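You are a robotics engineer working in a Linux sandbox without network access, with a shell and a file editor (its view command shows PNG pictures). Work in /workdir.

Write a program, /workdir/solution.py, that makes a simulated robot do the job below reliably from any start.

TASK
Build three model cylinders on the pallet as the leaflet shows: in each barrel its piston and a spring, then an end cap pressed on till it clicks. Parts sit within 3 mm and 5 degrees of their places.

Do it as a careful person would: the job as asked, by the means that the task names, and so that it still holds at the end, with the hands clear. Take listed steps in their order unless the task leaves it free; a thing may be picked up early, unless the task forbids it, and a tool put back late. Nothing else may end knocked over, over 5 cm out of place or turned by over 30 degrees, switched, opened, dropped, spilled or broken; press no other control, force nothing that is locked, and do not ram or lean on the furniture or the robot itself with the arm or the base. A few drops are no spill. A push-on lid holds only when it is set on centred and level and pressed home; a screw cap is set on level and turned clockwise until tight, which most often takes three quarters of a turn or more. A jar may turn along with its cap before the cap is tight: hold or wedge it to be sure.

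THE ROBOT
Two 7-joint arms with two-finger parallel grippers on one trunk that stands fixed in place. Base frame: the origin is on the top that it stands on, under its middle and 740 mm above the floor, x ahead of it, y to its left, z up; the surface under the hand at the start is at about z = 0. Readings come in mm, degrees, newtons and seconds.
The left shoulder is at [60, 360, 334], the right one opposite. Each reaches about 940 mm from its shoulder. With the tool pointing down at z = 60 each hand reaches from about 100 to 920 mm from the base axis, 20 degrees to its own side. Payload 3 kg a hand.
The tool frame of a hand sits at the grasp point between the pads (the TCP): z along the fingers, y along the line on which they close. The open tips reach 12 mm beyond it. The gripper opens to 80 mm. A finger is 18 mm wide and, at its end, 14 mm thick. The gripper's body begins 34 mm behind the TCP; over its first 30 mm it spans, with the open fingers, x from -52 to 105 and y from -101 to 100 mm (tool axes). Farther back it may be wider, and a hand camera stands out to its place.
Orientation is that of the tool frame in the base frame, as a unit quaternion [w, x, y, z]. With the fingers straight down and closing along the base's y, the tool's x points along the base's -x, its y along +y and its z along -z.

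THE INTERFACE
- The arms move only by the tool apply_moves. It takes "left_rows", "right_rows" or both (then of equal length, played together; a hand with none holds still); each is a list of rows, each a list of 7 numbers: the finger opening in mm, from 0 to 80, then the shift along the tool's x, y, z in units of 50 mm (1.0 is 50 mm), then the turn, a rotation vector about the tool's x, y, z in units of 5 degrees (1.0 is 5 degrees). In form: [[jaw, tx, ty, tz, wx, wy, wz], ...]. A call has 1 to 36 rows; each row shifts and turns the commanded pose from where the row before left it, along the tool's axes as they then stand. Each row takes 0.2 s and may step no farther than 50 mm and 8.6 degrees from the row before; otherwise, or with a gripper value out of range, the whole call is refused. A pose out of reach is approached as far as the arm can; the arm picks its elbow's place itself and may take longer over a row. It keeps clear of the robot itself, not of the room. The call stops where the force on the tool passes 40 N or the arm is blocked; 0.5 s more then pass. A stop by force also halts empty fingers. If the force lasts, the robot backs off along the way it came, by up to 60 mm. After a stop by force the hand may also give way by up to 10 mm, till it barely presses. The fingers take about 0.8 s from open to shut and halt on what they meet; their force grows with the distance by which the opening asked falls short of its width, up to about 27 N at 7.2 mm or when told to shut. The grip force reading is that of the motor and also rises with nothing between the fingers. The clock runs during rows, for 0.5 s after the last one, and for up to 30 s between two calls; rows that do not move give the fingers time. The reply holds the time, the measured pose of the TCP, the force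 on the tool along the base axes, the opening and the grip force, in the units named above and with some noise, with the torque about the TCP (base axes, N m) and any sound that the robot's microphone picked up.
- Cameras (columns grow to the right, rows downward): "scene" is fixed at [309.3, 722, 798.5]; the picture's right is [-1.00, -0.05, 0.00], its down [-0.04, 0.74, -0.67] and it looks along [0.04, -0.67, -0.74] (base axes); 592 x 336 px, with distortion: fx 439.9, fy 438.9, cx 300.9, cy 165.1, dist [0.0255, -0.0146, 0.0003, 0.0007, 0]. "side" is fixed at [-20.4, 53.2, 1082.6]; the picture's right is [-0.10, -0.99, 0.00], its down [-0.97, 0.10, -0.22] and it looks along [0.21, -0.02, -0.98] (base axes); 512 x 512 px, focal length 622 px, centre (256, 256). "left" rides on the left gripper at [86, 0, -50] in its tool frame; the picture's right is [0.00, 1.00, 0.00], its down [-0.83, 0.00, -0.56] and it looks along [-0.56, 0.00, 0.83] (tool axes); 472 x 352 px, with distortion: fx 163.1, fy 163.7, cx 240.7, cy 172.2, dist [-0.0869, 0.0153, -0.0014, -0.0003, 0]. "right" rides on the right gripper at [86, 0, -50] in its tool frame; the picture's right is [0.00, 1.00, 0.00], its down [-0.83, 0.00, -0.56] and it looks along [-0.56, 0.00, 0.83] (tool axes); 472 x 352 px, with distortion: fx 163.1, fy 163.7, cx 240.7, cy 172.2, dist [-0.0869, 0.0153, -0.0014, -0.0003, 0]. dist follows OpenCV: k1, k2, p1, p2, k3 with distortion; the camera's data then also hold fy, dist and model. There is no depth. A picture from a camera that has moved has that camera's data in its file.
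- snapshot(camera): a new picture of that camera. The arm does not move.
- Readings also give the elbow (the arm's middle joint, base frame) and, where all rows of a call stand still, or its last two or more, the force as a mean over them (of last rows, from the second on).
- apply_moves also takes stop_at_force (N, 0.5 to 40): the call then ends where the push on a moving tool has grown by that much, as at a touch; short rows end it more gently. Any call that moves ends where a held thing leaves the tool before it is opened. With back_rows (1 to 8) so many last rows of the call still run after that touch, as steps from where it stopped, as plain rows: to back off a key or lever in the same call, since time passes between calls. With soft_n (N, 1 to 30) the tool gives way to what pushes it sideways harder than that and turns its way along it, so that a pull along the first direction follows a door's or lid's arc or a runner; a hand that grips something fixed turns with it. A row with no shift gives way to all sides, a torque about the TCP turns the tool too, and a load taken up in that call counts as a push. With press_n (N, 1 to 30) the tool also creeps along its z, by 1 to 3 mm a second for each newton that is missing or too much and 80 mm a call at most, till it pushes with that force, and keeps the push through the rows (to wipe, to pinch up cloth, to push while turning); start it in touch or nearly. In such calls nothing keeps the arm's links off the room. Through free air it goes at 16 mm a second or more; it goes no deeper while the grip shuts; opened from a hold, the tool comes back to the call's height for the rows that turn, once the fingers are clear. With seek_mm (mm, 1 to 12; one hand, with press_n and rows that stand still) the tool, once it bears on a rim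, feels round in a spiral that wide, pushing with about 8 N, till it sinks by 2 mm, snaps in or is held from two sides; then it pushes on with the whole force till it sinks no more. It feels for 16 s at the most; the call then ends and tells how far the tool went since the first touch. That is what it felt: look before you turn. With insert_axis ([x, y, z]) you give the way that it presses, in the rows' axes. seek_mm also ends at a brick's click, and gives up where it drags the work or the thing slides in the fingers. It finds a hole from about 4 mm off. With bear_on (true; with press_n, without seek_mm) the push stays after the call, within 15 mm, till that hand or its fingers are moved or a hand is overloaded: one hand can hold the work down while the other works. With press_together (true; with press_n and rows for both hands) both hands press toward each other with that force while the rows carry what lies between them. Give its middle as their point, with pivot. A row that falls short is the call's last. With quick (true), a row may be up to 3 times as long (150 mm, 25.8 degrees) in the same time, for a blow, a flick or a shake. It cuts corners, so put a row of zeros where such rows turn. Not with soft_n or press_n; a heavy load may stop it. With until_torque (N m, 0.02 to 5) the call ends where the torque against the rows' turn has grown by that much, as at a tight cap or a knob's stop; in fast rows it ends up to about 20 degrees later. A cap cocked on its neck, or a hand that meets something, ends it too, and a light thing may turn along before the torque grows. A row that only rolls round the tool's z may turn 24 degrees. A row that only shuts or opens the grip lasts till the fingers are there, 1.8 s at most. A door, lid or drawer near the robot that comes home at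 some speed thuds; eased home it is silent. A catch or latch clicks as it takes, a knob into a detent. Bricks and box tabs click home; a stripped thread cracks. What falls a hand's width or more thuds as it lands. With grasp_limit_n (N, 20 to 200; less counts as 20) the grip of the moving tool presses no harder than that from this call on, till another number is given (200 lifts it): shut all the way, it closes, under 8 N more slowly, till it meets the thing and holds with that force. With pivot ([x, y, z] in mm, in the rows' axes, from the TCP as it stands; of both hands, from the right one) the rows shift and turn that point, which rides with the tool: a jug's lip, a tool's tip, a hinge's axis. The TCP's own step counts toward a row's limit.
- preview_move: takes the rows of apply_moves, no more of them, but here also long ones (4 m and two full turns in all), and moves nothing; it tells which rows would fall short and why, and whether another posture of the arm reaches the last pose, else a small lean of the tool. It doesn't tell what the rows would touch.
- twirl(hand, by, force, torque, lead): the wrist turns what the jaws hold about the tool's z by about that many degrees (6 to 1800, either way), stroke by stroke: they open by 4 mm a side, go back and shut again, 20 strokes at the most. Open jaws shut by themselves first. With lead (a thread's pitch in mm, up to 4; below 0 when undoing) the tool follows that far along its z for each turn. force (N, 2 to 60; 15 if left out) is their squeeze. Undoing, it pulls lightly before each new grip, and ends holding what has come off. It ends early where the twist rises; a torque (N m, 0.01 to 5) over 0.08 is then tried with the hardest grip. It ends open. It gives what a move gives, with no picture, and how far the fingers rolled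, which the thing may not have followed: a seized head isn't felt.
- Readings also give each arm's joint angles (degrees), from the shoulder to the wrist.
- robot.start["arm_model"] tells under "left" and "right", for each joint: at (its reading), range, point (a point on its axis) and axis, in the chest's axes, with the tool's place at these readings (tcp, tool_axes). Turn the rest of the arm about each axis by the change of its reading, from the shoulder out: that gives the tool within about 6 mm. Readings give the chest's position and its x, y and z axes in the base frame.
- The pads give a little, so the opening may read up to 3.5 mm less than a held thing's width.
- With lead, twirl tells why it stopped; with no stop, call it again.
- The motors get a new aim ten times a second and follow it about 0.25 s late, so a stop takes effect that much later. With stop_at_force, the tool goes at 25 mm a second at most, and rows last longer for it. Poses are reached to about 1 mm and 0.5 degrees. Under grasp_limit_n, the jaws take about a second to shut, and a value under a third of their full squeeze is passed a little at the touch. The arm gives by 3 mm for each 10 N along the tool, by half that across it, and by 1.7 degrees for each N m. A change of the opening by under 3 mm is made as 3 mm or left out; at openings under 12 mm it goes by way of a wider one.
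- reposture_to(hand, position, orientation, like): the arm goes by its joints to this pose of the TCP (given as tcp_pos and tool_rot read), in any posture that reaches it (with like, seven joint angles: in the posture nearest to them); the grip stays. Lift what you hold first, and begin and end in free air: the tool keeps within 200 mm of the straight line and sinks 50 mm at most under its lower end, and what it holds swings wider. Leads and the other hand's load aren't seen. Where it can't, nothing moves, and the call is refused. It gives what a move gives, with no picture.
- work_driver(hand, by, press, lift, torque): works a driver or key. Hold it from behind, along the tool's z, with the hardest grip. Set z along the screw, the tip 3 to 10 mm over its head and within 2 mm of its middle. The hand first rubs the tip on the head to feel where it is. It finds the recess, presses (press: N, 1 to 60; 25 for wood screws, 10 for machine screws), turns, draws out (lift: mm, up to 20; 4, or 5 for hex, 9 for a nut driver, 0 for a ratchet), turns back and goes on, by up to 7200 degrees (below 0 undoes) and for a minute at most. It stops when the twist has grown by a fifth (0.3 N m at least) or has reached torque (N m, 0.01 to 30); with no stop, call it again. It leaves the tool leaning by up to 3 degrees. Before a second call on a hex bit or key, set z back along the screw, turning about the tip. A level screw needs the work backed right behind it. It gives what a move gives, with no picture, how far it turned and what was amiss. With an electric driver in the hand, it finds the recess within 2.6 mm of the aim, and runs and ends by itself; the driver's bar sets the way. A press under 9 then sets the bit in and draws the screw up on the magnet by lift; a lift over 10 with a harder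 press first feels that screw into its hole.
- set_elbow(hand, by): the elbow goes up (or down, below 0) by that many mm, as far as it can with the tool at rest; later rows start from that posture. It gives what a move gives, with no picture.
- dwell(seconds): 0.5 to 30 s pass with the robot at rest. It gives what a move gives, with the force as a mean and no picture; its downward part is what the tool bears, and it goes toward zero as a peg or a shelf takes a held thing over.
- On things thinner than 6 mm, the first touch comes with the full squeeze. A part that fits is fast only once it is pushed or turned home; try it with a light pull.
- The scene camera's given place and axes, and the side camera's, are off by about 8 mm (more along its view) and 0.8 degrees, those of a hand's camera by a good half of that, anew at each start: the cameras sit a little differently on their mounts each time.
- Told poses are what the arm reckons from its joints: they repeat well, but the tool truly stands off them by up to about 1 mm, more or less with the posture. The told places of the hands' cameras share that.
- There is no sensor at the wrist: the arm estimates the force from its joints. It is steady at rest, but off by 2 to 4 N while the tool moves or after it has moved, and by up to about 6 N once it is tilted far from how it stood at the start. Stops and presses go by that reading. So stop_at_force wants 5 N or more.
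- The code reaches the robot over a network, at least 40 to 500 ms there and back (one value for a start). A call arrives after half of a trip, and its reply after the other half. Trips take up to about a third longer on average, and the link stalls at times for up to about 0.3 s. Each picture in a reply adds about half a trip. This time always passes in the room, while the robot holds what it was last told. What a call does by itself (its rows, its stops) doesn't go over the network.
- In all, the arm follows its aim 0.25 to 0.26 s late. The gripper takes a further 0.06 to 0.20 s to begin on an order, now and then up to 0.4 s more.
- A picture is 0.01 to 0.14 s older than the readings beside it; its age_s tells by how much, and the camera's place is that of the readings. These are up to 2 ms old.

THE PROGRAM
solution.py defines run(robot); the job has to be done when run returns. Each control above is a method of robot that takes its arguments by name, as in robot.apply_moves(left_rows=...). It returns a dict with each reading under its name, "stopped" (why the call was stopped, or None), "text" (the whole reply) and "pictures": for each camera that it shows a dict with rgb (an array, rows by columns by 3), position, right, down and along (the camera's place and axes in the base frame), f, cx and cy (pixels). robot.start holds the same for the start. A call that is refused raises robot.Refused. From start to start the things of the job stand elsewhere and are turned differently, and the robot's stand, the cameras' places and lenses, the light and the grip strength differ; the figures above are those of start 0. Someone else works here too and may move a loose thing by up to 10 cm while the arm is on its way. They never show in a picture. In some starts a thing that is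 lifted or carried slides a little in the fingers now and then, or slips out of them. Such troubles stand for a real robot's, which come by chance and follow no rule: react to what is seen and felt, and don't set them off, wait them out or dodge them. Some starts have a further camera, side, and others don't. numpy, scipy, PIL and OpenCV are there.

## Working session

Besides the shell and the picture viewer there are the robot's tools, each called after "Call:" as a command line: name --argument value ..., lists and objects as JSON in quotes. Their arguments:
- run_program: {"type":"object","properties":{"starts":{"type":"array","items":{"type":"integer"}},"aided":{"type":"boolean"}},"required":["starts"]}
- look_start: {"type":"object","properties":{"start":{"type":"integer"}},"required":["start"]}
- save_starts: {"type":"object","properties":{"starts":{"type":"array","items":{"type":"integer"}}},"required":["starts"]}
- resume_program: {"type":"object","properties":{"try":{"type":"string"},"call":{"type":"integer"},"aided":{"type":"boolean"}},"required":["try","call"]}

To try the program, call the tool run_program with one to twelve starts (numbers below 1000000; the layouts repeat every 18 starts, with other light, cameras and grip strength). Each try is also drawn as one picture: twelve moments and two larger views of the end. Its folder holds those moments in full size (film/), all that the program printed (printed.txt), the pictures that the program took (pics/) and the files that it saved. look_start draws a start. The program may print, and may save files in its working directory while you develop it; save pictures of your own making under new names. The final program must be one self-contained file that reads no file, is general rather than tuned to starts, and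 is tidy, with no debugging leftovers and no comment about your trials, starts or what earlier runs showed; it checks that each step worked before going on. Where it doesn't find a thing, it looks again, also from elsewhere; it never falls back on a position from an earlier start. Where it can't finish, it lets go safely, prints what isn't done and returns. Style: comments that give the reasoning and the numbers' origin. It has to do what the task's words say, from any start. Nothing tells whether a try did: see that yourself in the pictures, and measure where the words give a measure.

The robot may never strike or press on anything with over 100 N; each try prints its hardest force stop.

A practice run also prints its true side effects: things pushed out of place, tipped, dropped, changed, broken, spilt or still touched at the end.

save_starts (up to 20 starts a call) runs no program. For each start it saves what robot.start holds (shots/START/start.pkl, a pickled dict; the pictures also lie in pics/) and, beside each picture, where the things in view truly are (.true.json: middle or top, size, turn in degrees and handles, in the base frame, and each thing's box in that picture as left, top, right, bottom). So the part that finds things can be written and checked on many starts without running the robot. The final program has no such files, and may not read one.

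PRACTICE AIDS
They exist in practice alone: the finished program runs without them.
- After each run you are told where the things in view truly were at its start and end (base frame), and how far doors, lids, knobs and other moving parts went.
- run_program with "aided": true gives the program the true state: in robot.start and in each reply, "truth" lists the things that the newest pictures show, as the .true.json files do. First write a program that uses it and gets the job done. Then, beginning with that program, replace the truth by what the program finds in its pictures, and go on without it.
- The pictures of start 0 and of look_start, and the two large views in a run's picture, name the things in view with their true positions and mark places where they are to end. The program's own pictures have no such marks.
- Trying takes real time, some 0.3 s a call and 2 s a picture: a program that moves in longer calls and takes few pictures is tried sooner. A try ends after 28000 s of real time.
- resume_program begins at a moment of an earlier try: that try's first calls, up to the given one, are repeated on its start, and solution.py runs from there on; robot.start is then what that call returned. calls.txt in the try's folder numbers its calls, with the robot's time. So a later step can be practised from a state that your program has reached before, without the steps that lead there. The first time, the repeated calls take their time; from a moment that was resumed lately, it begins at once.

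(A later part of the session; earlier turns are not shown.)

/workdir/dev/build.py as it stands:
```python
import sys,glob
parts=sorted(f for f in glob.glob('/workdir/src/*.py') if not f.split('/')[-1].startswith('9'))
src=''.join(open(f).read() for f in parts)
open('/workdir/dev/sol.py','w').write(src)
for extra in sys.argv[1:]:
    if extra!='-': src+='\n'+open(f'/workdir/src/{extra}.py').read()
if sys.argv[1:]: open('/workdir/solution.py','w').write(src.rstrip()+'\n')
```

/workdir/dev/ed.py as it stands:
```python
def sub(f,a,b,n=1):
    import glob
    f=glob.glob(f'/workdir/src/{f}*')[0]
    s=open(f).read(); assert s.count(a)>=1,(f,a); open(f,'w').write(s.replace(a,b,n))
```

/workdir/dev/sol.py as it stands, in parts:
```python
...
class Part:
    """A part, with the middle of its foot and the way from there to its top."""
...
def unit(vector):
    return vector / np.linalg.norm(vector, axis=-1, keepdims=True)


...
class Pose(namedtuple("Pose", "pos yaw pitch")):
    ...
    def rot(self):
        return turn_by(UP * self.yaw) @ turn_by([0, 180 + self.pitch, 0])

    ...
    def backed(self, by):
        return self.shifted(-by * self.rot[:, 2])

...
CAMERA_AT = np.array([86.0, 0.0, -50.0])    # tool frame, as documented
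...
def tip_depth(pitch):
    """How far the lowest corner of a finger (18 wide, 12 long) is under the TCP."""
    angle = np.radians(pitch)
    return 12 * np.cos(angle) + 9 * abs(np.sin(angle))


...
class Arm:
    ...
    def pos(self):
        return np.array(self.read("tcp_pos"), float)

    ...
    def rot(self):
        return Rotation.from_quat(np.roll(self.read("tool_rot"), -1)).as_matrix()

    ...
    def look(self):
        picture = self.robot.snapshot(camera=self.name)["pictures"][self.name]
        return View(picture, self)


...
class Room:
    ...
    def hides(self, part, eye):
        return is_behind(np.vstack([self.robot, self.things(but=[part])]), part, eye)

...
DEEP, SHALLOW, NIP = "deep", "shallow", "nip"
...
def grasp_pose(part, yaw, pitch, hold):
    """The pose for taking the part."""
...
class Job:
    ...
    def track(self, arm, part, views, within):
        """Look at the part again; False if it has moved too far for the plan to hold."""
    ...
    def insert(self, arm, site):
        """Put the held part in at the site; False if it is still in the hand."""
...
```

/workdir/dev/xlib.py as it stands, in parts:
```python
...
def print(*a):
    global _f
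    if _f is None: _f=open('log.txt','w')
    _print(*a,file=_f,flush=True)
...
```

```bash
cd /workdir && cat src/40_room.py src/45_pilot.py
```

```text
# --------------------------------------------------------------------------
# Keeping clear of things
# --------------------------------------------------------------------------

CLEAR = 4.0         # least room between the hand and anything else
TIGHT = 1.5         # or this, where nothing else will do: the balls have 1 mm to spare
ROOMY = 15.0        # more room than this is no better
POST_RADIUS = 48.5  # of the base of the post between the arms
FOOT_RADIUS = 71.0  # of the round front of an arm's foot


def hand_boxes(jaw):
    """Boxes (low corner, high corner) in the tool frame that hold the hand.

    The documented span, x -52 to 105 and y +-101, is filled only by a narrow
    plug and the camera; the body between them is 66 mm thick, and 50 mm at
    its ends. The fingers bend outward above their pads.
    """
    half = jaw / 2
    boxes = [((-33, -69, -130), (33, 69, -34)),         # body
             ((-25, -102, -130), (25, 102, -34)),
             ((-52, -18, -130), (0, 18, -45)),          # plug
             ((0, -22, -110), (114, 22, -66)),          # camera, on its stalk
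             ((76, -22, -110), (107, 22, -56)),
             ((86, -22, -110), (100, 22, -49)),
             ((-50, -50, -260), (50, 50, -100))]        # wrist
    for inner, outer, width, back, front in ((half, half + 14, 9, -7, 12),
                                             (half, half + 27, 11, -34, -7)):
        boxes += [((-width, inner, back), (width, outer, front)),
                  ((-width, -outer, back), (width, -inner, front))]
    return np.array(boxes, float)


SEEN_BOXES = [0, 1, 7, 8, 9, 10]    # those that the hand's camera sees


def hand_depth(pitch):
    """How far the hand's lowest corner is under the TCP."""
    down = np.array([-np.sin(np.radians(pitch)), 0, np.cos(np.radians(pitch))])
    return (hand_boxes(0) * down).max(1).sum(1).max()


def balls(points, radius):
    return np.c_[points, np.full(len(points), float(radius))]


def lattice(corner, *sides, spacing):
    """Points that fill the parallelogram or box spanned by `sides`."""
    shares = [np.linspace(0, 1, int(np.linalg.norm(side) / spacing) + 2)
              for side in sides]
    return np.array(corner) + np.array(list(product(*shares))) @ np.array(sides)


def pallet_balls(pallet):
    """The block's top, and the flat plate, 100 x 200 mm, that it is bolted to."""
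    x, y = PALLET_HALF - 3
    top = lattice((-x, -y, PALLET_TOP - 3), (2 * x, 0, 0), (0, 2 * y, 0), spacing=7)
    plate = lattice((-48, -98, PLATE_TOP - 4), (96, 0, 0), (0, 196, 0), spacing=7)
    return balls(pallet.place(np.vstack([top, plate])), 4)


def leaflet_balls(leaflet):
    """Its two slopes, with 4 mm to spare for the doubt about where it stands."""
    width = np.array([0, 2 * LEAFLET_HALF, 0])
    inset = np.array([5, -LEAFLET_HALF, 0])
    front = lattice(inset, width, LEAFLET_RIDGE, spacing=12)
    rear = lattice(LEAFLET_REAR - width / 2, width, LEAFLET_RIDGE - LEAFLET_REAR,
                   spacing=12)
    return balls(leaflet.place(np.vstack([front, rear])), 9)


def partition_balls():
    """A partition stands behind the table, 750 mm ahead or a little more."""
    return balls(lattice((765, -700, 0), (0, 1400, 0), (0, 0, 520), spacing=40), 30)


def cylinder_balls(middle, radius, bottom, top, size):
    """Balls of the given size that line the side of an upright cylinder."""
    turns = np.linspace(0, 2 * np.pi, int(7 * radius / size), endpoint=False)
    ring = flat(middle) + (radius - size) * np.c_[np.cos(turns), np.sin(turns), 0 * turns]
    levels = lattice((bottom + size) * UP, (top - bottom - 2 * size) * UP, spacing=size)
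    return balls((levels[:, None] + ring).reshape(-1, 3), size)


def robot_balls(arms):
    """The post, with its base and its bracket, and the arms' feet with their flanges."""
    found = [cylinder_balls((0, 0), POST_RADIUS, -6, 62, 6),
             cylinder_balls((0, 0), 35, 50, 96, 10),
             balls(lattice((-110, -23, 90), (177, 0, 0), (0, 46, 0), (0, 0, 12), spacing=7), 4),
             balls(lattice((0, 0, 120), 280 * UP, spacing=15), 30)]
    for arm in arms:
        foot = flat(arm.shoulder)
        found += [cylinder_balls(foot, FOOT_RADIUS, -8, 34, 8),
                  balls(lattice(foot + 100 * UP, 300 * UP, spacing=25), 84)]
        found += [balls(lattice(foot + (-4, side * 80, 6), (-140, side * -22, 0), spacing=10), 14)
                  for side in (-1, 1)]
    return np.vstack(found)


def berth_balls(arms):
    """What the robot's own check keeps the hand out of, less our own margin.

    It keeps 10 mm from cylinders that begin 30 mm over the table, so the tips
    of a pitched hand may reach in under them.
    """
    size = 10 - CLEAR
    found = [cylinder_balls((0, 0), 45.5 + size, 30 - size, 50 + size, size)]
    for arm in arms:
        found += [cylinder_balls(arm.shoulder, 94 + size, 30 - size, 36 + size, size),
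                  cylinder_balls(arm.shoulder, 92 + size, 30, 170, 20),
                  balls(flat(arm.shoulder) + [(-45, 0, 60), (-90, 0, 60)], 92)]
    return np.vstack(found)


def clearance(pose, jaw, obstacles, held=None):
    """The room between the hand, with what it holds, and the obstacles (balls).

    The table is allowed as near as 2 mm, which grasps of low parts need.
    """
    if pose.pos[2] - hand_depth(pose.pitch) < 2:
        return 0.0
    boxes = hand_boxes(jaw)
    if held is not None:
        hull = held.hull()
        boxes = np.vstack([boxes, [[hull.min(0), hull.max(0)]]])
    middle, half = boxes.mean(1), (boxes[:, 1] - boxes[:, 0]) / 2
    local = (obstacles[:, :3] - pose.pos) @ pose.rot
    spare = obstacles[:, 3:] + ROOMY
    near = ((local > boxes[:, 0].min(0) - spare)
            & (local < boxes[:, 1].max(0) + spare)).all(1)
    gaps = np.maximum(np.abs(local[near, None] - middle) - half, 0)
    gaps = np.linalg.norm(gaps, axis=2) - obstacles[near, 3:]
    return gaps.min(initial=ROOMY)


def is_behind(obstacles, part, eye):
    """Whether an obstacle stands between the eye and the part's middle."""
    ray = lattice(eye, part.middle - eye, spacing=3)
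    return (cdist(obstacles[:, :3], ray) - obstacles[:, 3:]).min() < 2


class Room:
    """What stands on the table, and how an arm gets past it."""

    def __init__(self, arms):
        self.robot, self.berths = robot_balls(arms), berth_balls(arms)
        self.feet = np.array([flat(arm.shoulder) for arm in arms])
        self.pallet = self.leaflet = None
        self.fixtures = np.zeros((0, 4))
        self.first_views = []       # of the table before the work began
        self.loose = []
        self.sites = [Site(*entry) for entry in PLAN]

    def furnish(self, pallet, leaflet):
        self.pallet, self.leaflet = pallet, leaflet
        self.fixtures = np.vstack([pallet_balls(pallet), leaflet_balls(leaflet),
                                   partition_balls()])

    def built(self):
        return [part for site in self.sites for part in site.parts]

    def missing(self):
        """The kinds of the kit that are neither built in nor known to be loose."""
        return KIT - Counter(part.kind for part in self.loose + self.built())

    def is_table(self, point):
        """Whether the place under the point is free of the fixtures and the robot."""
        gaps = np.linalg.norm(self.fixtures[:, :3] - flat(point) - 8 * UP, axis=1)
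        # The feet run on to the rear, and their flanges stand out by 20 mm.
        from_feet = np.maximum(flat(point) - self.feet, [0, -np.inf, 0])
        return ((gaps - self.fixtures[:, 3]).min() > 3
                and np.linalg.norm(from_feet, axis=1).min() > FOOT_RADIUS + 24
                and np.linalg.norm(flat(point)) > POST_RADIUS + 3)

    def things(self, but=()):
        hulls = [balls(part.hull(), 1.5) for part in self.loose + self.built()
                 if part not in but]
        return np.vstack([self.fixtures, *hulls])

    def obstacles(self, but=()):
        return np.vstack([self.robot, self.berths, self.things(but)])

    def hides(self, part, eye):
        return is_behind(np.vstack([self.robot, self.things(but=[part])]), part, eye)

    def strain(self, arm, pose):
        """The arm's strain at the pose; infinite if its wrist would hit something."""
        found = arm.posture(pose)
        if found is None:
            return np.inf
        angles, points = found
        elbow, wrist, flange = points[3], points[5], points[6]
        # The links near the wrist are up to 130 mm thick.
        for point in (wrist, (wrist + flange) / 2, wrist + (elbow - wrist) / 3):
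            gaps = np.linalg.norm(self.fixtures[:, :3] - point, axis=1)
            if min(point[2], gaps.min(initial=np.inf)) < 85:
                return np.inf
        return arm.strain(angles)

    def is_free(self, arm, path):
        """Whether the hand has room all along. It may start with less, if
        that doesn't shrink on the first leg."""
        obstacles = self.obstacles()
        at_start = clearance(path[0], arm.jaw, obstacles, arm.held)
        return all(clearance(pose, arm.jaw, obstacles, arm.held) >= least
                   for leg, least in ((path[:2], min(CLEAR, max(at_start - 1, 0.5))),
                                      (path[1:], CLEAR))
                   for pose in subdivided(leg, 15, 8))

    def routes(self, arm, goal):
        """Free paths to the goal: straight, or up, round the shoulder and down.

        Going round the shoulder keeps the joints between their values at the
        two ends. The lowest height carries a piston 10 mm over the cylinders,
        the highest over the leaflet. An end that lies between the robot's
        feet is left or entered from the front.
        """
        if np.isinf(self.strain(arm, goal)):
            return
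        start = arm.pose
        near = np.linalg.norm(start.pos - goal.pos) < 130 and abs(start.yaw - goal.yaw) < 30
        if near and min(start.pos[2], goal.pos[2]) > 55 and self.is_free(arm, [start, goal]):
            yield [goal]
        for height, fronts in product((150, 200, 260, 330), ((0, 0), (110, 0), (0, 110))):
            up, down = (self.risen(pose, height) for pose in (start, goal))
            out, back = (pose.shifted([front, 0, 0]) for pose, front in zip((up, down), fronts))
            arc = []
            for share in np.linspace(0, 1, 5):
                pose = out.toward(back, share)
                radius, azimuth = (
                    measure(out.pos) * (1 - share) + measure(back.pos) * share
                    for measure in (arm.radius, arm.azimuth))
                pos = flat(arm.shoulder) + turn_by(UP * azimuth) @ [radius, 0, pose.pos[2]]
                arc.append(pose._replace(pos=pos))
            path = [up, *arc, down, goal]
            if (self.is_free(arm, [start, *path])
                    and max(self.strain(arm, pose) for pose in arc[1:]) < 1.2):
                yield path

    @staticmethod
    def risen(pose, height):
        """The pose, drawn back along the fingers to at least that height."""
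        rise = max(0.0, height - pose.pos[2])
        back = min(rise / np.cos(np.radians(pose.pitch)), 80)
        return pose.backed(back).at_height(pose.pos[2] + rise)


class Pilot:
    """Brings the hands from place to place. Only one arm is out at a time."""

    def __init__(self, arms, room):
        self.arms, self.room = arms, room

    @staticmethod
    def ready_pose(arm):
        """High over the arm's own side, well above the leaflet."""
        return Pose(flat(arm.shoulder) + [380, 0, 370], 0.0, 0.0)

    def way(self, arm, goal, *onward):
        """A free path to the goal and on that the robot's own check passes, or None."""
        paths = ([*path, *onward] for path in islice(self.room.routes(arm, goal), 5))
        return next(filter(arm.allows, paths), None)

    def travel(self, arm, goal, *onward):
        """Go to the goal and on through further poses; False if there is no way."""
        arm.raise_elbow()
        path = self.way(arm, goal, *onward)
        if path:
            arm.follow(path)
        return bool(path)

    def reach(self, arm, goal, *onward):
        if not self.travel(arm, goal, *onward):
            raise Hindered

    def overhead(self, arm, point, pose, heights):
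        """Bring the camera straight above the point, else the hand near `pose`.

        From above, a wrong idea of heights doesn't shift what is measured.
        At a negative pitch the camera would not see straight down.
        """
        for height in heights:
            above = aimed(flat(point), pose.yaw, max(pose.pitch, 0)).at_height(height)
            if self.room.strain(arm, above) < 1 and self.travel(arm, above):
                return
        self.reach(arm, pose.backed(70))

    def withdraw(self, arm):
        """Bring the hand to its ready pose, from wherever it is.

        Close to the robot's own feet the way up may be barred till the hand
        has moved a little aside.
        """
        ready = self.ready_pose(arm)
        for aside in ((0, 0, 0), (0, 0, 60), (60, 0, 20), (0, 60, 20), (0, -60, 20)):
            nudge = [arm.pose, arm.pose.shifted(aside)]
            with suppress(Hindered):
                if any(aside) and self.room.is_free(arm, nudge) and arm.allows(nudge):
                    arm.follow(nudge)
                if self.travel(arm, ready):
                    break
        if arm.elbow_is_out or np.linalg.norm(arm.pos - ready.pos) > 10:
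            arm.reposture(ready)

    def recover(self):
        """After a mishap, draw the hand back the way it came and start afresh."""
        for arm in self.arms:
            if not arm.parked:
                with suppress(Hindered):
                    arm.follow([self.room.risen(arm.pose, 150)], step=20)
                self.withdraw(arm)

    def park(self, arm):
        """Stand the arm up over its own foot, out of the other's way."""
        if not arm.parked:
            self.withdraw(arm)
            high = flat(arm.shoulder) + [230, 50 * arm.side, 720]
            arm.follow([Pose(high, 12.0 * arm.side, -30.0)], step=48)
            arm.parked = True

    def use(self, arm):
        for other in self.arms:
            if other is not arm:
                self.park(other)
        if arm.parked:
            arm.follow([self.ready_pose(arm)], step=48)

    def in_turn(self):
        """Bring out each arm in turn, beginning with the one that is out."""
        for arm in sorted(self.arms, key=lambda arm: arm.parked):
            self.use(arm)
            yield arm

    def pictures(self, arm, poses):
        return [arm.look() for pose in poses if self.travel(arm, pose)]


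# --------------------------------------------------------------------------
# Choosing how to take and to put
# --------------------------------------------------------------------------

Grasp = namedtuple("Grasp", "arm part pose")
# A family of grasps: its pitches, the best first; for a lying part the hand's
# turns from across it; and the hold. Where room is short, a shallow hold keeps
# the hand higher, and a nip at the part's near edge keeps it farther back.
DEEP, SHALLOW, NIP = "deep", "shallow", "nip"
Style = namedtuple("Style", "pitches turns hold", defaults=((), DEEP))

# Fingers straight down are best. Near an arm's foot or the leaflet only a
# pitched hand fits. Beyond -29 and 53 degrees the camera or the plug would
# meet the table, unless the part is a tall one.
STRAIGHT = Style((0,))
LEANING = Style((8, -8, 15, -15))
ANY_PITCH = (0, 8, -8, 15, -15, 22, -22, 29, -29, 36, 42, 48, 53, 59, 65, 71, -36, -42)
STANDING_STYLES = (Style(ANY_PITCH[:5]), Style(ANY_PITCH[5:9]), Style(ANY_PITCH[9:11]),
                   Style(ANY_PITCH[11:13]), Style(ANY_PITCH[13:]),
                   Style(ANY_PITCH, hold=SHALLOW), Style(ANY_PITCH, hold=NIP))
# A fallen part is taken at one end of that range and stood up at the other,
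# for which the fingers have to close across it. Failing that, it is taken by
# its ends or even askew, and laid down in a better place.
UPRIGHTING = Style((53, 48, -29), (0, -8, 8))
FALLEN_STYLES = (UPRIGHTING, Style((42, -22), (0, -8, 8)), Style(ANY_PITCH, range(0, 360, 90)),
                 Style(ANY_PITCH, range(0, 360, 10), SHALLOW),
                 Style(ANY_PITCH, range(0, 360, 10), NIP))


def opening(part, pose):
    """The jaws' width on the way to a part: 7 mm to spare on each side."""
    closing = pose.rot[:, 1]
    if abs(part.axis @ closing) < 0.2 and (pose.pos - part.foot) @ part.axis > 12:
        return part.shape.width + 14
    return 2 * np.abs((part.hull() - pose.pos) @ closing).max() + 14


def letting_go(shape):
    return shape.width + 10


def grasp_pose(part, yaw, pitch, hold):
    """The pose for taking the part."""
    lean = abs(np.sin(np.radians(pitch)))
    back = turn_by(UP * yaw)[:, 0] * (1 if pitch > 0 else -1)   # level, from tips to wrist
    if part.lying:
        # Past the middle, the fingers clear a piston's disc. Their tips must
        # get under the line along which a round part is widest.
        point = part.foot + part.axis * part.height * 0.55
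        if hold == NIP:
            along = part.axis @ back
            point = part.middle + (np.sign(along) * part.axis * (part.height / 2 - 5)
                                   if abs(along) > 0.5 else back * (part.shape.width / 2 - 5))
        tips = point[2] - (tip_depth(pitch) if hold == DEEP else 2.5)
    else:
        point = part.middle + 5 * back * (hold == NIP)
        tips = {DEEP: part.lowest + part.shape.grip - 12, SHALLOW: part.highest - 7,
                NIP: part.highest - 7 - 12 * lean}[hold]
    # The pallet's height is known less well than the table's.
    height = max(tips, part.lowest + (2.5 if part.lowest < 5 else 5.5)) + tip_depth(pitch)
    # A pitched finger's lowest corner lies ahead of the TCP, so the TCP keeps
    # back to bring that corner to the point.
    return Pose(flat(point) + 11 * lean ** 2 * back + height * UP, yaw, pitch)


def grasp_poses(arm, part, pitch, style):
    """At turn 0 the hand points at a lying part's foot, so that tilting back raises its top."""
    turns = range(0, 360, 10)
    if part.lying:
        turns = bearing(part.axis) + 180 * (pitch < 0) + np.array(style.turns)
    return [grasp_pose(part, yaw, pitch, style.hold)
            for turn in turns for yaw in arm.windings(turn, part.foot)]


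class Planner:
    """Finds poses that the hand fits into and the arm takes with ease."""

    def __init__(self, arms, room):
        self.arms, self.room = arms, room
        self.failed = []        # (arm, pose)

    def failures(self, arm, pose):
        return sum(other is arm and np.linalg.norm(pose.pos - bad.pos) < 25
                   and abs(pose.yaw - bad.yaw) < 25 and abs(pose.pitch - bad.pitch) < 10
                   for other, bad in self.failed)

    def options(self, arm, poses, jaw, obstacles, held=None, least=CLEAR):
        """(cost, pose) for the best few of the poses, cheapest first."""
        rated = []
        for pose in poses:
            room = min(clearance(pose.backed(by), jaw, obstacles, held) for by in (0, 25, 70))
            failures = self.failures(arm, pose)
            if room >= least and failures < 3:
                twist = abs(pose.yaw - arm.azimuth(pose.pos) * 0.7)
                rated.append(((ROOMY - room) / 8 + twist / 150 + failures, pose))
        strained = ((cost, max(self.room.strain(arm, pose.backed(by)) for by in (0, 70)), pose)
                    for cost, pose in sorted(rated, key=first))
        easy = ((cost + strain, pose) for cost, strain, pose in strained if strain < 1)
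        return sorted(islice(easy, 6), key=first)

    def grasps(self, parts, arms, style, least=CLEAR, to_come=()):
        """The ways to take one of the parts, best first."""
        found = []
        for part, arm, pitch in product(parts, arms, style.pitches):
            if arm.radius(part.foot) < 900:
                poses = grasp_poses(arm, part, pitch, style)
                jaw = max((opening(part, pose) for pose in poses), default=0)
                # A part that lies on the pallet is in the way, so it goes first.
                effort = (arm.radius(part.foot) / 600 + 0.3 * arm.parked
                          + style.pitches.index(pitch) / 8 - 2 * (part.lowest > 5))
                obstacles = np.vstack([self.room.obstacles(but=[part]), *to_come])
                found += [(cost + effort, Grasp(arm, part, pose))
                          for cost, pose in self.options(arm, poses, jaw, obstacles, least=least)]
        return [grasp for _, grasp in sorted(found, key=first)]

    def hemmed_in(self):
        """The parts that no hand would get at with ease, once the cylinders stand."""
        room = self.room
        # 2 mm more than the usual balls, since a part may be seen a little elsewhere then.
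        cylinders = [balls(site.seated(room.pallet, kind).hull(), 3.5)
                     for site in room.sites for kind in site.kinds]
        return [part for part in room.loose
                if np.linalg.norm(part.foot - room.pallet.origin) < 230
                and not any(self.grasps([part], self.arms, style, to_come=cylinders)
                            for style in STANDING_STYLES if style.hold == DEEP)]

    def grasp_groups(self, site):
        """Groups of grasps for what the site wants; the later ones need more steps.

        Before anything is built, the parts that would be hemmed in are moved.
        """
        hemmed_in = [] if self.room.built() else self.hemmed_in()
        for style in STANDING_STYLES:
            yield self.grasps(hemmed_in, self.arms, style)
        parts = [part for part in self.room.loose if part.kind == site.wanted]
        standing = [part for part in parts if part.standing]
        fallen = [part for part in parts if not part.standing]
        builders = self.builders(site)
        for least in (CLEAR, TIGHT):
            for style in FALLEN_STYLES:
                yield self.grasps(fallen, self.arms, style, least)
            for style in (STRAIGHT, LEANING):
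                yield self.grasps(standing, builders, style, least)
            for style in STANDING_STYLES:
                yield self.grasps(standing, self.arms, style, least)

    def insertions(self, arm, site, pitch):
        """The hand's poses at the end of putting in what the site wants, best first."""
        part = site.seated(arm.pallet)
        # A spring is let go above its seat, when the tips are at the barrel's rim.
        tips = max(part.foot[2] + part.shape.grip - 12, RIM + 1 if site.parts else 0)
        pos = flat(part.foot) + UP * (tips + tip_depth(pitch))
        poses = [Pose(pos, yaw, pitch) for turn in range(0, 360, 15)
                 for yaw in arm.windings(turn + arm.pallet.yaw, pos)]
        obstacles = self.room.obstacles(but=site.parts)
        return [pose for _, pose in self.options(arm, poses, letting_go(part.shape), obstacles)]

    def builders(self, site):
        return [arm for arm in self.arms if self.insertions(arm, site, 0.0)]

    @staticmethod
    def resting_pitches(arm):
        """Pitches for setting the held part down, best first.

        Let go within 25 degrees of upright, any part settles on its foot; a
        cap does within 45. If the hand can't tilt that far, it had better lie
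        squarely than topple. The taller a part, the worse is a fall.
        """
        def cost(pitch):
            part = arm.held.moved(Pose(None, 0, pitch).rot, 0)
            tilt = abs(wrapped(pitch - arm.upright_pitch))
            fall = max(0, hand_depth(pitch) + 2.5 + part.lowest)
            steady = 45 if part.shape is CAP else 25
            return (min(tilt, steady + abs(tilt - 90), steady + 15 + abs(tilt - 180))
                    + fall * part.height / 12)

        if arm.holds_askew:
            return [arm.pose.pitch]
        return sorted([np.clip(arm.upright_pitch, -42, 60), *range(-42, 61, 6)], key=cost)

    def free_spots(self, arm, takers):
        """Open places on the table that one of the takers reaches well, nearest first.

        They keep away from the arms' feet, and from where the part came from.
        """
        obstacles = self.room.obstacles()
        spots = lattice((140, -500, 0), (400, 0, 0), (0, 1000, 0), spacing=35)
        spots = [spot for spot in spots
                 if min(other.radius(spot) for other in self.arms) > 300
                 and any(370 < taker.radius(spot) < 780 for taker in takers)
                 and np.linalg.norm(spot - flat(arm.pos)) > 80
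                 and (np.linalg.norm(obstacles[:, :2] - spot[:2], axis=1)
                      - obstacles[:, 3]).min() > 55]
        return sorted(spots, key=lambda spot: np.linalg.norm(spot - flat(arm.pos)))

    def set_downs(self, arm, site):
        """(pose, Part as it will rest) for places from where the part can go on."""
        held, jaw, obstacles = arm.held, letting_go(arm.held.shape), self.room.obstacles()
        builders = self.builders(site) or self.arms
        for pitch in self.resting_pitches(arm)[:4]:
            upright = (Pose(None, 0, pitch).rot @ held.axis)[2] > 0.7
            takers, style = (builders, STRAIGHT) if upright else (self.arms, UPRIGHTING)
            for spot in self.free_spots(arm, takers)[:30]:
                poses = []
                for turn in range(0, 360, 20):
                    part = held.moved(Pose(None, turn, pitch).rot, 0)
                    pos = spot - flat(part.middle) + UP * max(-part.lowest, hand_depth(pitch) + 2.5)
                    poses += [Pose(pos, yaw, pitch) for yaw in arm.windings(turn, spot)]
                for _, pose in self.options(arm, poses, jaw, obstacles, held)[:2]:
                    pointing = pose.rot @ held.axis
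                    axis = max(resting_axes(held.shape), key=lambda axis: axis @ pointing)
                    resting = Part(held.kind, spot, axis).resting_at(spot)
                    if self.grasps([resting], takers, style):
                        yield pose, resting
```

```bash
cd /workdir && cat > /tmp/e1.py <<'EOF'
import sys
sys.path.insert(0,'dev')
from ed import sub
sub('50','''        """Look at the part again; False if it has moved too far for the plan to hold."""
        view = arm.look()
        if self.room.hides(part, view.eye):
            return True
''','''        """Look at the part again; False if it has moved too far for the plan to hold."""
        view = arm.look()
        # From less than 26 degrees over the table, the camera can't tell distances.
        if self.room.hides(part, view.eye) or unit(view.eye - part.middle)[2] < 0.44:
            return True
''')
sub('50','''            # Tilted back, the camera is now too near the table to tell distances.
            if pose.pitch < -10 or self.track(arm, part, views, 2.5):
''','''            if self.track(arm, part, views, 2.5):
''')
EOF
python3 /tmp/e1.py && python3 dev/build.py && cat > /tmp/t_el.py <<'EOF'
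import sys
sys.path.insert(0,'/workdir/dev')
from sol import *
for kind in ("red barrel","brass piston","spring","cap"):
    part=Part(kind,np.array([300.,0,0]))
    row=[]
    for pitch in (15,8,0,-8,-15,-22,-29,-36,-42):
        pose=grasp_pose(part,0,pitch,DEEP)
        over = part.highest + 8 + tip_depth(pose.pitch) - pose.pos[2]
        over /= np.cos(np.radians(pose.pitch))
        e=[]
        for p in (pose.backed(over),pose):
            eye=p.pos+p.rot@CAMERA_AT
            e.append(np.degrees(np.arcsin(unit(eye-part.middle)[2])))
        row.append("%d: %.0f/%.0f"%(pitch,*e))
    print(kind,' | '.join(row))
EOF
python3 /tmp/t_el.py
```

```text
red barrel 15: 60/50 | 8: 53/43 | 0: 45/35 | -8: 38/28 | -15: 32/22 | -22: 26/15 | -29: 19/9 | -36: 13/2 | -42: 8/-4
brass piston 15: 61/53 | 8: 54/47 | 0: 47/39 | -8: 40/33 | -15: 34/27 | -22: 28/20 | -29: 22/14 | -36: 16/7 | -42: 11/2
spring 15: 58/49 | 8: 50/42 | 0: 42/34 | -8: 35/27 | -15: 29/21 | -22: 23/14 | -29: 16/7 | -36: 10/1 | -42: 5/-5
cap 15: 57/50 | 8: 50/43 | 0: 41/34 | -8: 34/27 | -15: 28/21 | -22: 22/14 | -29: 15/8 | -36: 9/1 | -42: 4/-5
```

```bash
cd /workdir && cat src/20_vision.py | sed -n 1,380p
```

```text
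# --------------------------------------------------------------------------
# Pictures
# --------------------------------------------------------------------------
#
# Things are found by their edges, since glare and the hand's own shadow
# change colours a lot. An outline is an array (n, 2, 3) of short strokes,
# each from a point on an edge to another a little way along it.

def blurred(image, sigma):
    return cv2.GaussianBlur(image, (0, 0), sigma)


def sample(image, pixels):
    """The image's values at an array (..., 2) of places between its pixels."""
    places = pixels.reshape(-1, 2).astype(np.float32)
    count = len(places)
    # OpenCV wants a map of under 32767 rows and columns.
    places = np.resize(places, (count // 256 + 1, 256, 2))
    values = cv2.remap(image, places, None, cv2.INTER_LINEAR)
    values = values.reshape(-1, *image.shape[2:])[:count]
    return values.reshape(pixels.shape[:-1] + image.shape[2:])


class View:
    """A picture from a hand's camera.

    The camera sits a few mm and up to a degree off its told place. The arm's
    `lens_fix` holds that error: a shift and a turn in the camera's axes.
    """

    def __init__(self, picture, arm):
        self.arm, self.tool_pos, self.tool_rot = arm, arm.pos, arm.rot
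        self.told_pos = np.array(picture["position"], float)
        self.told_rot = np.array([picture[axis] for axis in ("right", "down", "along")]).T
        self.focal = np.array([picture["f"], picture.get("fy", picture["f"])])
        self.centre = np.array([picture["cx"], picture["cy"]])
        self.dist = np.array(picture.get("dist", np.zeros(5)), float)
        self.rgb = picture["rgb"].astype(np.float32)
        self.usable = np.zeros(self.rgb.shape[:2], np.uint8)
        self.usable[3:-3, 3:-3] = 1
        for low, high in hand_boxes(arm.read("grip_width"))[SEEN_BOXES]:
            corners = np.array(list(product(*zip(low, high))))
            self.mask(corners @ self.tool_rot.T + self.tool_pos)

    def camera(self, fix=None):
        fix = self.arm.lens_fix if fix is None else fix
        return self.told_pos + self.told_rot @ fix[:3], self.told_rot @ turn_by(fix[3:])

    @property
    def eye(self):
        return self.camera()[0]

    def project(self, points, fix=None):
        """The pixels of points (..., 3); those behind the camera land outside."""
        eye, rot = self.camera(fix)
        x, y, depth = np.moveaxis((points - eye) @ rot, -1, 0)
        # Beyond the picture's corners the lens formula folds back on itself.
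        depth = np.maximum(depth, np.hypot(x, y) / 2.6 + 1e-6)
        x, y = x / depth, y / depth
        k1, k2, p1, p2, k3 = self.dist
        r2 = x * x + y * y
        gain = 1 + r2 * (k1 + r2 * (k2 + r2 * k3)) + 2 * (p1 * y + p2 * x)
        return np.stack([x * gain + p2 * r2, y * gain + p1 * r2], -1) * self.focal + self.centre

    def on_plane(self, pixels, height):
        """Where the rays of pixels (n, 2) meet a level plane."""
        eye, rot = self.camera()
        ideal = (pixels - self.centre) / self.focal
        ideal = cv2.undistortPoints(ideal[:, None], np.eye(3), self.dist)[:, 0]
        rays = np.c_[ideal, np.ones(len(ideal))] @ rot.T
        return eye + rays * (height - eye[2]) / np.minimum(rays[:, 2:], -1e-3)

    def mask(self, corners):
        """Leave out the part of the picture that a convex thing hides."""
        # The lens bends straight edges, so points along them are needed too.
        points = np.linspace(corners[:, None], corners, 12).reshape(-1, 3)
        hull = cv2.convexHull(self.project(points).round().astype(np.int32))
        cv2.fillConvexPoly(self.usable, hull, 0)

    def without(self, points):
        """A twin of this view in which a convex thing is masked."""
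        twin = copy(self)
        twin.usable = self.usable.copy()
        twin.mask(points)
        return twin

    def repeats(self, old):
        """Whether both were taken from one place. Poses repeat to about 3 mm and 1 degree."""
        return (self.arm is old.arm and np.linalg.norm(self.tool_pos - old.tool_pos) < 8
                and np.linalg.norm(turn_of(self.tool_rot @ old.tool_rot.T)) < 3)

    def since(self, old):
        """A twin of this view without the edges that the old one has as well."""
        pixels = np.indices(self.usable.shape)[::-1].reshape(2, -1).T
        then = sample(old.grain, old.project(self.on_plane(pixels, PALLET_TOP / 2)))
        shared = ((self.grain * then.reshape(self.grain.shape)).sum(2)
                  / ((self.grain ** 2).sum(2) + 1e-6))
        twin = copy(self)
        twin.grain, twin.soft = self.grain * np.clip(1 - shared, 0, 1)[..., None], {}
        return twin

    def shows(self, pixels):
        return sample(self.usable, pixels) > 0

    @cached_property
    def grain(self):
        """Per pixel, how clear an edge is there and twice its direction, as a vector.

        Dividing by the contrast nearby makes faint and strong edges count
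        alike, and keeps sharp what the lens has blurred.
        """
        tone = blurred(np.log(self.rgb + 30), 0.6)
        dx, dy = (cv2.Sobel(tone, -1, *order, scale=1 / 8) for order in ((1, 0), (0, 1)))
        xx, yy, xy = ((a * b).sum(2) for a, b in ((dx, dx), (dy, dy), (dx, dy)))
        noise = 12 * np.median(xx + yy) + 0.02 ** 2
        return np.dstack([xx - yy, 2 * xy]) / (blurred(xx + yy, 2) + noise)[..., None]

    def agreement(self, strokes, shifts, blur):
        """For each shift of the outline: its summed edge score, and the strokes in sight."""
        along = unit(np.diff(self.project(strokes), axis=1)[:, 0] + 1e-9)
        wanted = -np.c_[along[:, 0] ** 2 - along[:, 1] ** 2, 2 * along[:, 0] * along[:, 1]]
        pixels = self.project(strokes[:, 0] + shifts[:, None])
        if blur not in self.soft:
            self.soft[blur] = blurred(self.grain, blur)
        shown = self.shows(pixels)
        return ((sample(self.soft[blur], pixels) * wanted).sum(2) * shown).sum(1), shown.sum(1)

    @cached_property
    def soft(self):
        return {}

    @cached_property
    def smooth(self):
        return blurred(self.rgb, 0.6)

    def edges(self, strokes, reach):
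        """For strokes in pixels: the normal, the way along it to an edge, and a weight."""
        start, along = strokes[:, 0], unit(strokes[:, 1] - strokes[:, 0] + 1e-9)
        normal = along[:, ::-1] * [1, -1]
        steps = np.arange(-reach - 1, reach + 1.01, 0.5)
        across = start[:, None] + steps[:, None] * normal[:, None]
        profile = sum(sample(self.smooth, across + aside * along[:, None])
                      for aside in (-1, 0, 1)) / 3
        slope = np.linalg.norm(profile[:, 2:] - profile[:, :-2], axis=2)
        before, here, after, steps = slope[:, :-2], slope[:, 1:-1], slope[:, 2:], steps[2:-2]
        # A near edge wins over one that is twice as strong but far.
        merit = ((here >= before) & (here > after)) * np.sqrt(here) * np.exp(-(steps / reach) ** 2)
        best = np.arange(len(start)), merit.argmax(1)
        bend = np.minimum(before - 2 * here + after, -1e-6)
        way = (steps + 0.25 * (before - after) / bend)[best]
        # Sensor noise gives slopes of up to about 3 grey levels a pixel.
        weight = np.clip((here[best] - 3) / 10, 0, 1) * (merit[best] > 0)
        weight *= self.shows(start) & self.shows(start + way[:, None] * normal)
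        return normal, np.where(weight > 0, way, 0), weight


def best_shift(views, outline_for, shifts, blur):
    """(score, shift) for the shift that lays an outline best on the pictures' edges."""
    total, count = sum((np.array(view.agreement(outline_for(view), shifts, blur))
                        for view in views), np.zeros((2, len(shifts))))
    # A few strokes alone, at a picture's border, can agree by chance.
    scores = total / (count + 15)
    return scores.max(), shifts[scores.argmax()]


def refine(views, pixels_for, spread, reaches):
    """The parameters that put outlines on edges, and the share of strokes that fit.

    `pixels_for(view, parameters)` gives the strokes in pixels. The parameters
    start at zero, and `spread` tells how far each is expected to be off.
    """
    spread = np.asarray(spread, float)
    scaled = np.zeros(len(spread))
    for reach in reaches:
        rates, ways, weights, shown = [], [], [], 0
        for view in views:
            strokes = pixels_for(view, scaled * spread)
            normal, way, weight = view.edges(strokes, reach)
            nudged = [pixels_for(view, (scaled + nudge) * spread)[:, 0] - strokes[:, 0]
                      for nudge in 0.01 * np.eye(len(spread))]
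            rates.append((nudged * normal).sum(2).T / 0.01)
            ways.append(way)
            weights.append(weight)
            shown += view.shows(strokes[:, 0]).sum()
        rates, ways, weights = (np.concatenate(each) for each in (rates, ways, weights))
        step = np.zeros(len(spread))
        for _ in range(5):
            # Neighbouring strokes err together, so each counts as good to 1 px only.
            trust = weights / (1 + ((ways - rates @ step) / (reach / 4)) ** 2)
            step = np.linalg.solve((rates.T * trust) @ rates + np.eye(len(spread)),
                                   rates.T @ (trust * ways) - scaled)
        scaled += step
    fitting = (np.abs(ways - rates @ step) < 0.8) & (weights > 0.2)
    return scaled * spread, fitting.sum() / max(shown, 1)


def line_strokes(start, end, spacing):
    start, end = np.array(start, float), np.array(end, float)
    points = lattice(start, end - start, spacing=spacing)
    return np.stack([points, points + 0.5 * unit(end - start)], 1)


def ring_strokes(part, radius, height, count):
    points, out = part.ring(radius, height, count)
    return np.stack([points, points + 0.5 * np.cross(part.axis, out)], 1)


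def square(half, step):
    """Level shifts of up to `half` in x and y."""
    steps = np.arange(-half, half + step / 2, step)
    return np.array(list(product(steps, steps, [0.0])))


# --------------------------------------------------------------------------
# Finding the pallet and the leaflet
# --------------------------------------------------------------------------

def pallet_outline():
    """The edges of the pallet's top in its own frame: sides, strip and pockets."""
    x, y = PALLET_HALF
    lines = [((side * x, -62), (side * x, 62)) for side in (-1, 1)]
    lines += [((-38, side * y), (38, side * y)) for side in (-1, 1)]
    lines += [((edge, -21), (edge, 21)) for edge in STRIP_X]
    strokes = [line_strokes((*a, PALLET_TOP), (*b, PALLET_TOP), 4) for a, b in lines]
    for x, y in POCKETS:
        pocket = Part("cap", np.array([x, y, PALLET_TOP]))
        strokes.append(ring_strokes(pocket, POCKET_RADIUS, 0, 32))
    return np.vstack(strokes)


def strips(view):
    """A pallet Frame for each way to read an orange bar in the picture as its strip."""
    red, green, blue = np.moveaxis(view.smooth + 1, 2, 0)
    table = np.median((view.smooth + 1)[view.usable > 0], axis=0)
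    orange = ((green / red < 0.78 * table[1] / table[0]) & (green / red > 0.3)
              & (blue / green < 0.9 * table[2] / table[1]) & (red > 50) & (view.usable > 0))
    count, labels = cv2.connectedComponents(orange.astype(np.uint8))
    for label in range(1, count):
        pixels = np.argwhere(labels == label)[:, ::-1]
        if len(pixels) > 25:
            points = view.on_plane(pixels, PALLET_TOP)[:, :2].astype(np.float32)
            middle, sides, angle = cv2.minAreaRect(points)
            if 38 < max(sides) < 60 and min(sides) < 16:
                for yaw in angle + 90 * (sides[0] > sides[1]) + np.array([0, 180]):
                    origin = flat(middle) - turn_by(UP * yaw) @ [np.mean(STRIP_X), 0, 0]
                    yield Frame(origin, wrapped(yaw))


def align(views, outline, frame, half, step, turns, blur):
    """(score, Frame) for the best place of an outline near the given one."""
    tried = []
    for yaw in frame.yaw + np.array(turns):
        strokes = Frame(frame.origin, yaw).place(outline)
        score, shift = best_shift(views, lambda _: strokes, square(half, step), blur)
        tried.append((score, Frame(frame.origin + shift, yaw)))
    return max(tried, key=first)


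def find_pallet(views):
    """The pallet's Frame to a few mm, or None. The leaflet shows strips too,
    but no pallet's edges stand round them."""
    outline = pallet_outline()[::2]
    tried = [align([view], outline, frame, 6, 2, range(-6, 7, 3), 1.0)
             for view in views for frame in strips(view)]
    tried.sort(key=first, reverse=True)
    good = [frame for score, frame in tried if score > 0.5 * tried[0][0]]
    if not good or tried[0][0] < 0.3:
        return None
    alike = [frame for frame in good if np.linalg.norm(frame.origin - good[0].origin) < 30]
    return Frame(np.mean([frame.origin for frame in alike], 0), good[0].yaw)


def fit_camera(views, pallet):
    """(lens_fix, pallet Frame, share of edges that fit) from views of the pallet.

    The pallet stays put while the hand turns and tilts round it, so what
    moves from picture to picture is the camera's error.
    """
    outline = pallet_outline()

    def moved(by):
        return Frame(pallet.origin + [*by[6:8], 0], pallet.yaw + by[8])

    # Each picture is first matched alone, since at the start they disagree
    # by more than the distance between neighbouring edges. A camera that is
    # off along its view makes the pallet seem higher or lower in all of them.
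    tried = [[align([view], outline[::2], Frame(pallet.origin + rise * UP, pallet.yaw),
                    30, 3, (-3, 0, 3), 2.0) for view in views]
             for rise in range(-30, 31, 5)]
    matches = max(tried, key=lambda matches: sum(map(first, matches)))
    start = least_squares(
        lambda by: np.concatenate([by[:6] / [5, 5, 10, 0.5, 0.5, 0.5] * 3] + [
            (view.project(moved(by).place(outline[::8, 0]), by[:6])
             - view.project(match.place(outline[::8, 0]))).ravel()
            for view, (_, match) in zip(views, matches)]),
        np.zeros(9), loss="soft_l1", f_scale=2).x

    def pixels_for(view, by):
        return view.project(moved(start + by).place(outline), (start + by)[:6])

    by, share = refine(views, pixels_for, [8, 8, 8, 1, 1, 1, 10, 10, 3], (7, 5, 3.5, 2.5, 2, 2))
    return (start + by)[:6], moved(start + by), share


def find_leaflet(views):
    """The leaflet's Frame: first the line of its front edge, then its place along it."""
    front = line_strokes((0, -LEAFLET_HALF, 0), (0, LEAFLET_HALF, 0), 14)
    slopes = [line_strokes((0, y, 0), LEAFLET_RIDGE * 0.6 + (0, y, 0), 10)
              for y in (-LEAFLET_HALF, LEAFLET_HALF)]
    # The printed face begins 3 mm behind the board's foremost corner.
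    outline = np.vstack([front, *slopes]) + [3, 0, 0]
    across = line_strokes((0, -450, 0), (0, 450, 0), 14)
    # The table's own rear edge lies farther off than 660 mm.
    forward = np.arange(300, 660, 3)[:, None] * [1.0, 0, 0]
    lines = [(*best_shift(views, lambda _: across @ turn_by(UP * yaw).T, forward, 1.5), yaw)
             for yaw in np.arange(-45, 45.1, 1.5)]
    _, origin, yaw = max(lines, key=first)
    sideways = np.arange(-450, 450, 3)[:, None] * turn_by(UP * yaw)[:, 1]
    _, shift = best_shift(views, lambda _: Frame(origin, yaw).place(outline), sideways, 1.5)
    score, frame = align(views, outline, Frame(origin + shift, yaw), 8, 2, (-2, -1, 0, 1, 2), 1.0)
    return frame if score > 0.35 else None


# --------------------------------------------------------------------------
# Finding parts
# --------------------------------------------------------------------------

# Typical colours under any of the lights, as logarithms of the ratio of the
# part's red, green and blue to those of the table beside it.
TINTS = {
    "red barrel": (-0.25, -1.15, -1.05), "black barrel": (-1.4, -1.3, -1.15),
    "silver barrel": (0.0, 0.05, 0.2), "brass piston": (-0.3, -0.4, -1.1),
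    "nylon piston": (0.0, 0.05, 0.15), "spring": (-0.6, -0.55, -0.45),
    "cap": (-1.35, -0.5, 0.25),
}

# Edge scores: a part's own outline gets 0.65 to 1.3 from afar and 0.4 or more
# from close by, a wrong outline up to 0.5, the bare table under 0.2.
FOUND = 0.52
WORTH_A_LOOK = 0.25     # glare on a lying piston brings it down to 0.3
CONFIRMED = 0.48
STILL_THERE = 0.3
NEW = 0.2               # what is left of old edges scores under 0.18
# In a pocket, the rims of the layer below score well too. These values lie
# between the scores with and without the part.
SEATED = {BARREL: 0.5, PISTON: 0.53, SPRING: 0.08, CAP: 0.85}


def part_outline(part, eye, spacing):
    """The rims and flanks that can be seen from `eye`."""
    stack = part.shape.stack
    rims = part.shape.rims + (PISTON_FOOT,) * (part.shape is PISTON and part.lying)
    strokes = [ring_strokes(part, radius, height, int(2 * np.pi * radius / spacing) + 4)
               for radius, height in rims]
    aside = np.cross(part.axis, eye - part.foot)
    distance = np.linalg.norm(aside)
    for (radius, bottom, top), side in product(stack, (-1, 1)):
        if distance > 2 * radius + 20 and top - bottom > 3:
            # A flank is where the line of sight grazes the cylinder.
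            near = radius / distance
            flank = part.foot + near * (np.cross(aside, part.axis) * near
                                        + side * np.sqrt(1 - near ** 2) * aside)
            slant = np.linalg.norm(eye - part.foot) / distance
            strokes.append(line_strokes(flank + part.axis * (bottom + 1),
                                        flank + part.axis * (top - 1), spacing * slant))
    strokes = np.vstack(strokes)
    # A stroke is hidden if its ray to the eye runs 0.6 mm deep through the part.
    rays = strokes[:, :1] + unit(eye - strokes[:, :1]) * np.arange(2.5, 50, 1.5)[:, None]
    height = (rays - part.foot) @ part.axis
    off_axis = np.linalg.norm(np.cross(rays - part.foot, part.axis), axis=-1)
    inside = [(off_axis < radius - 0.6) & (bottom + 0.6 < height) & (height < top - 0.6)
              for radius, bottom, top in stack]
    return strokes[~np.any(inside, axis=(0, 2))]


def tint(views, part):
    """The colour where the part would be, in the terms of TINTS; None if unseen."""
    core = np.vstack([part.ring((radius + part.shape.bore) / 2, height, 8)[0]
```

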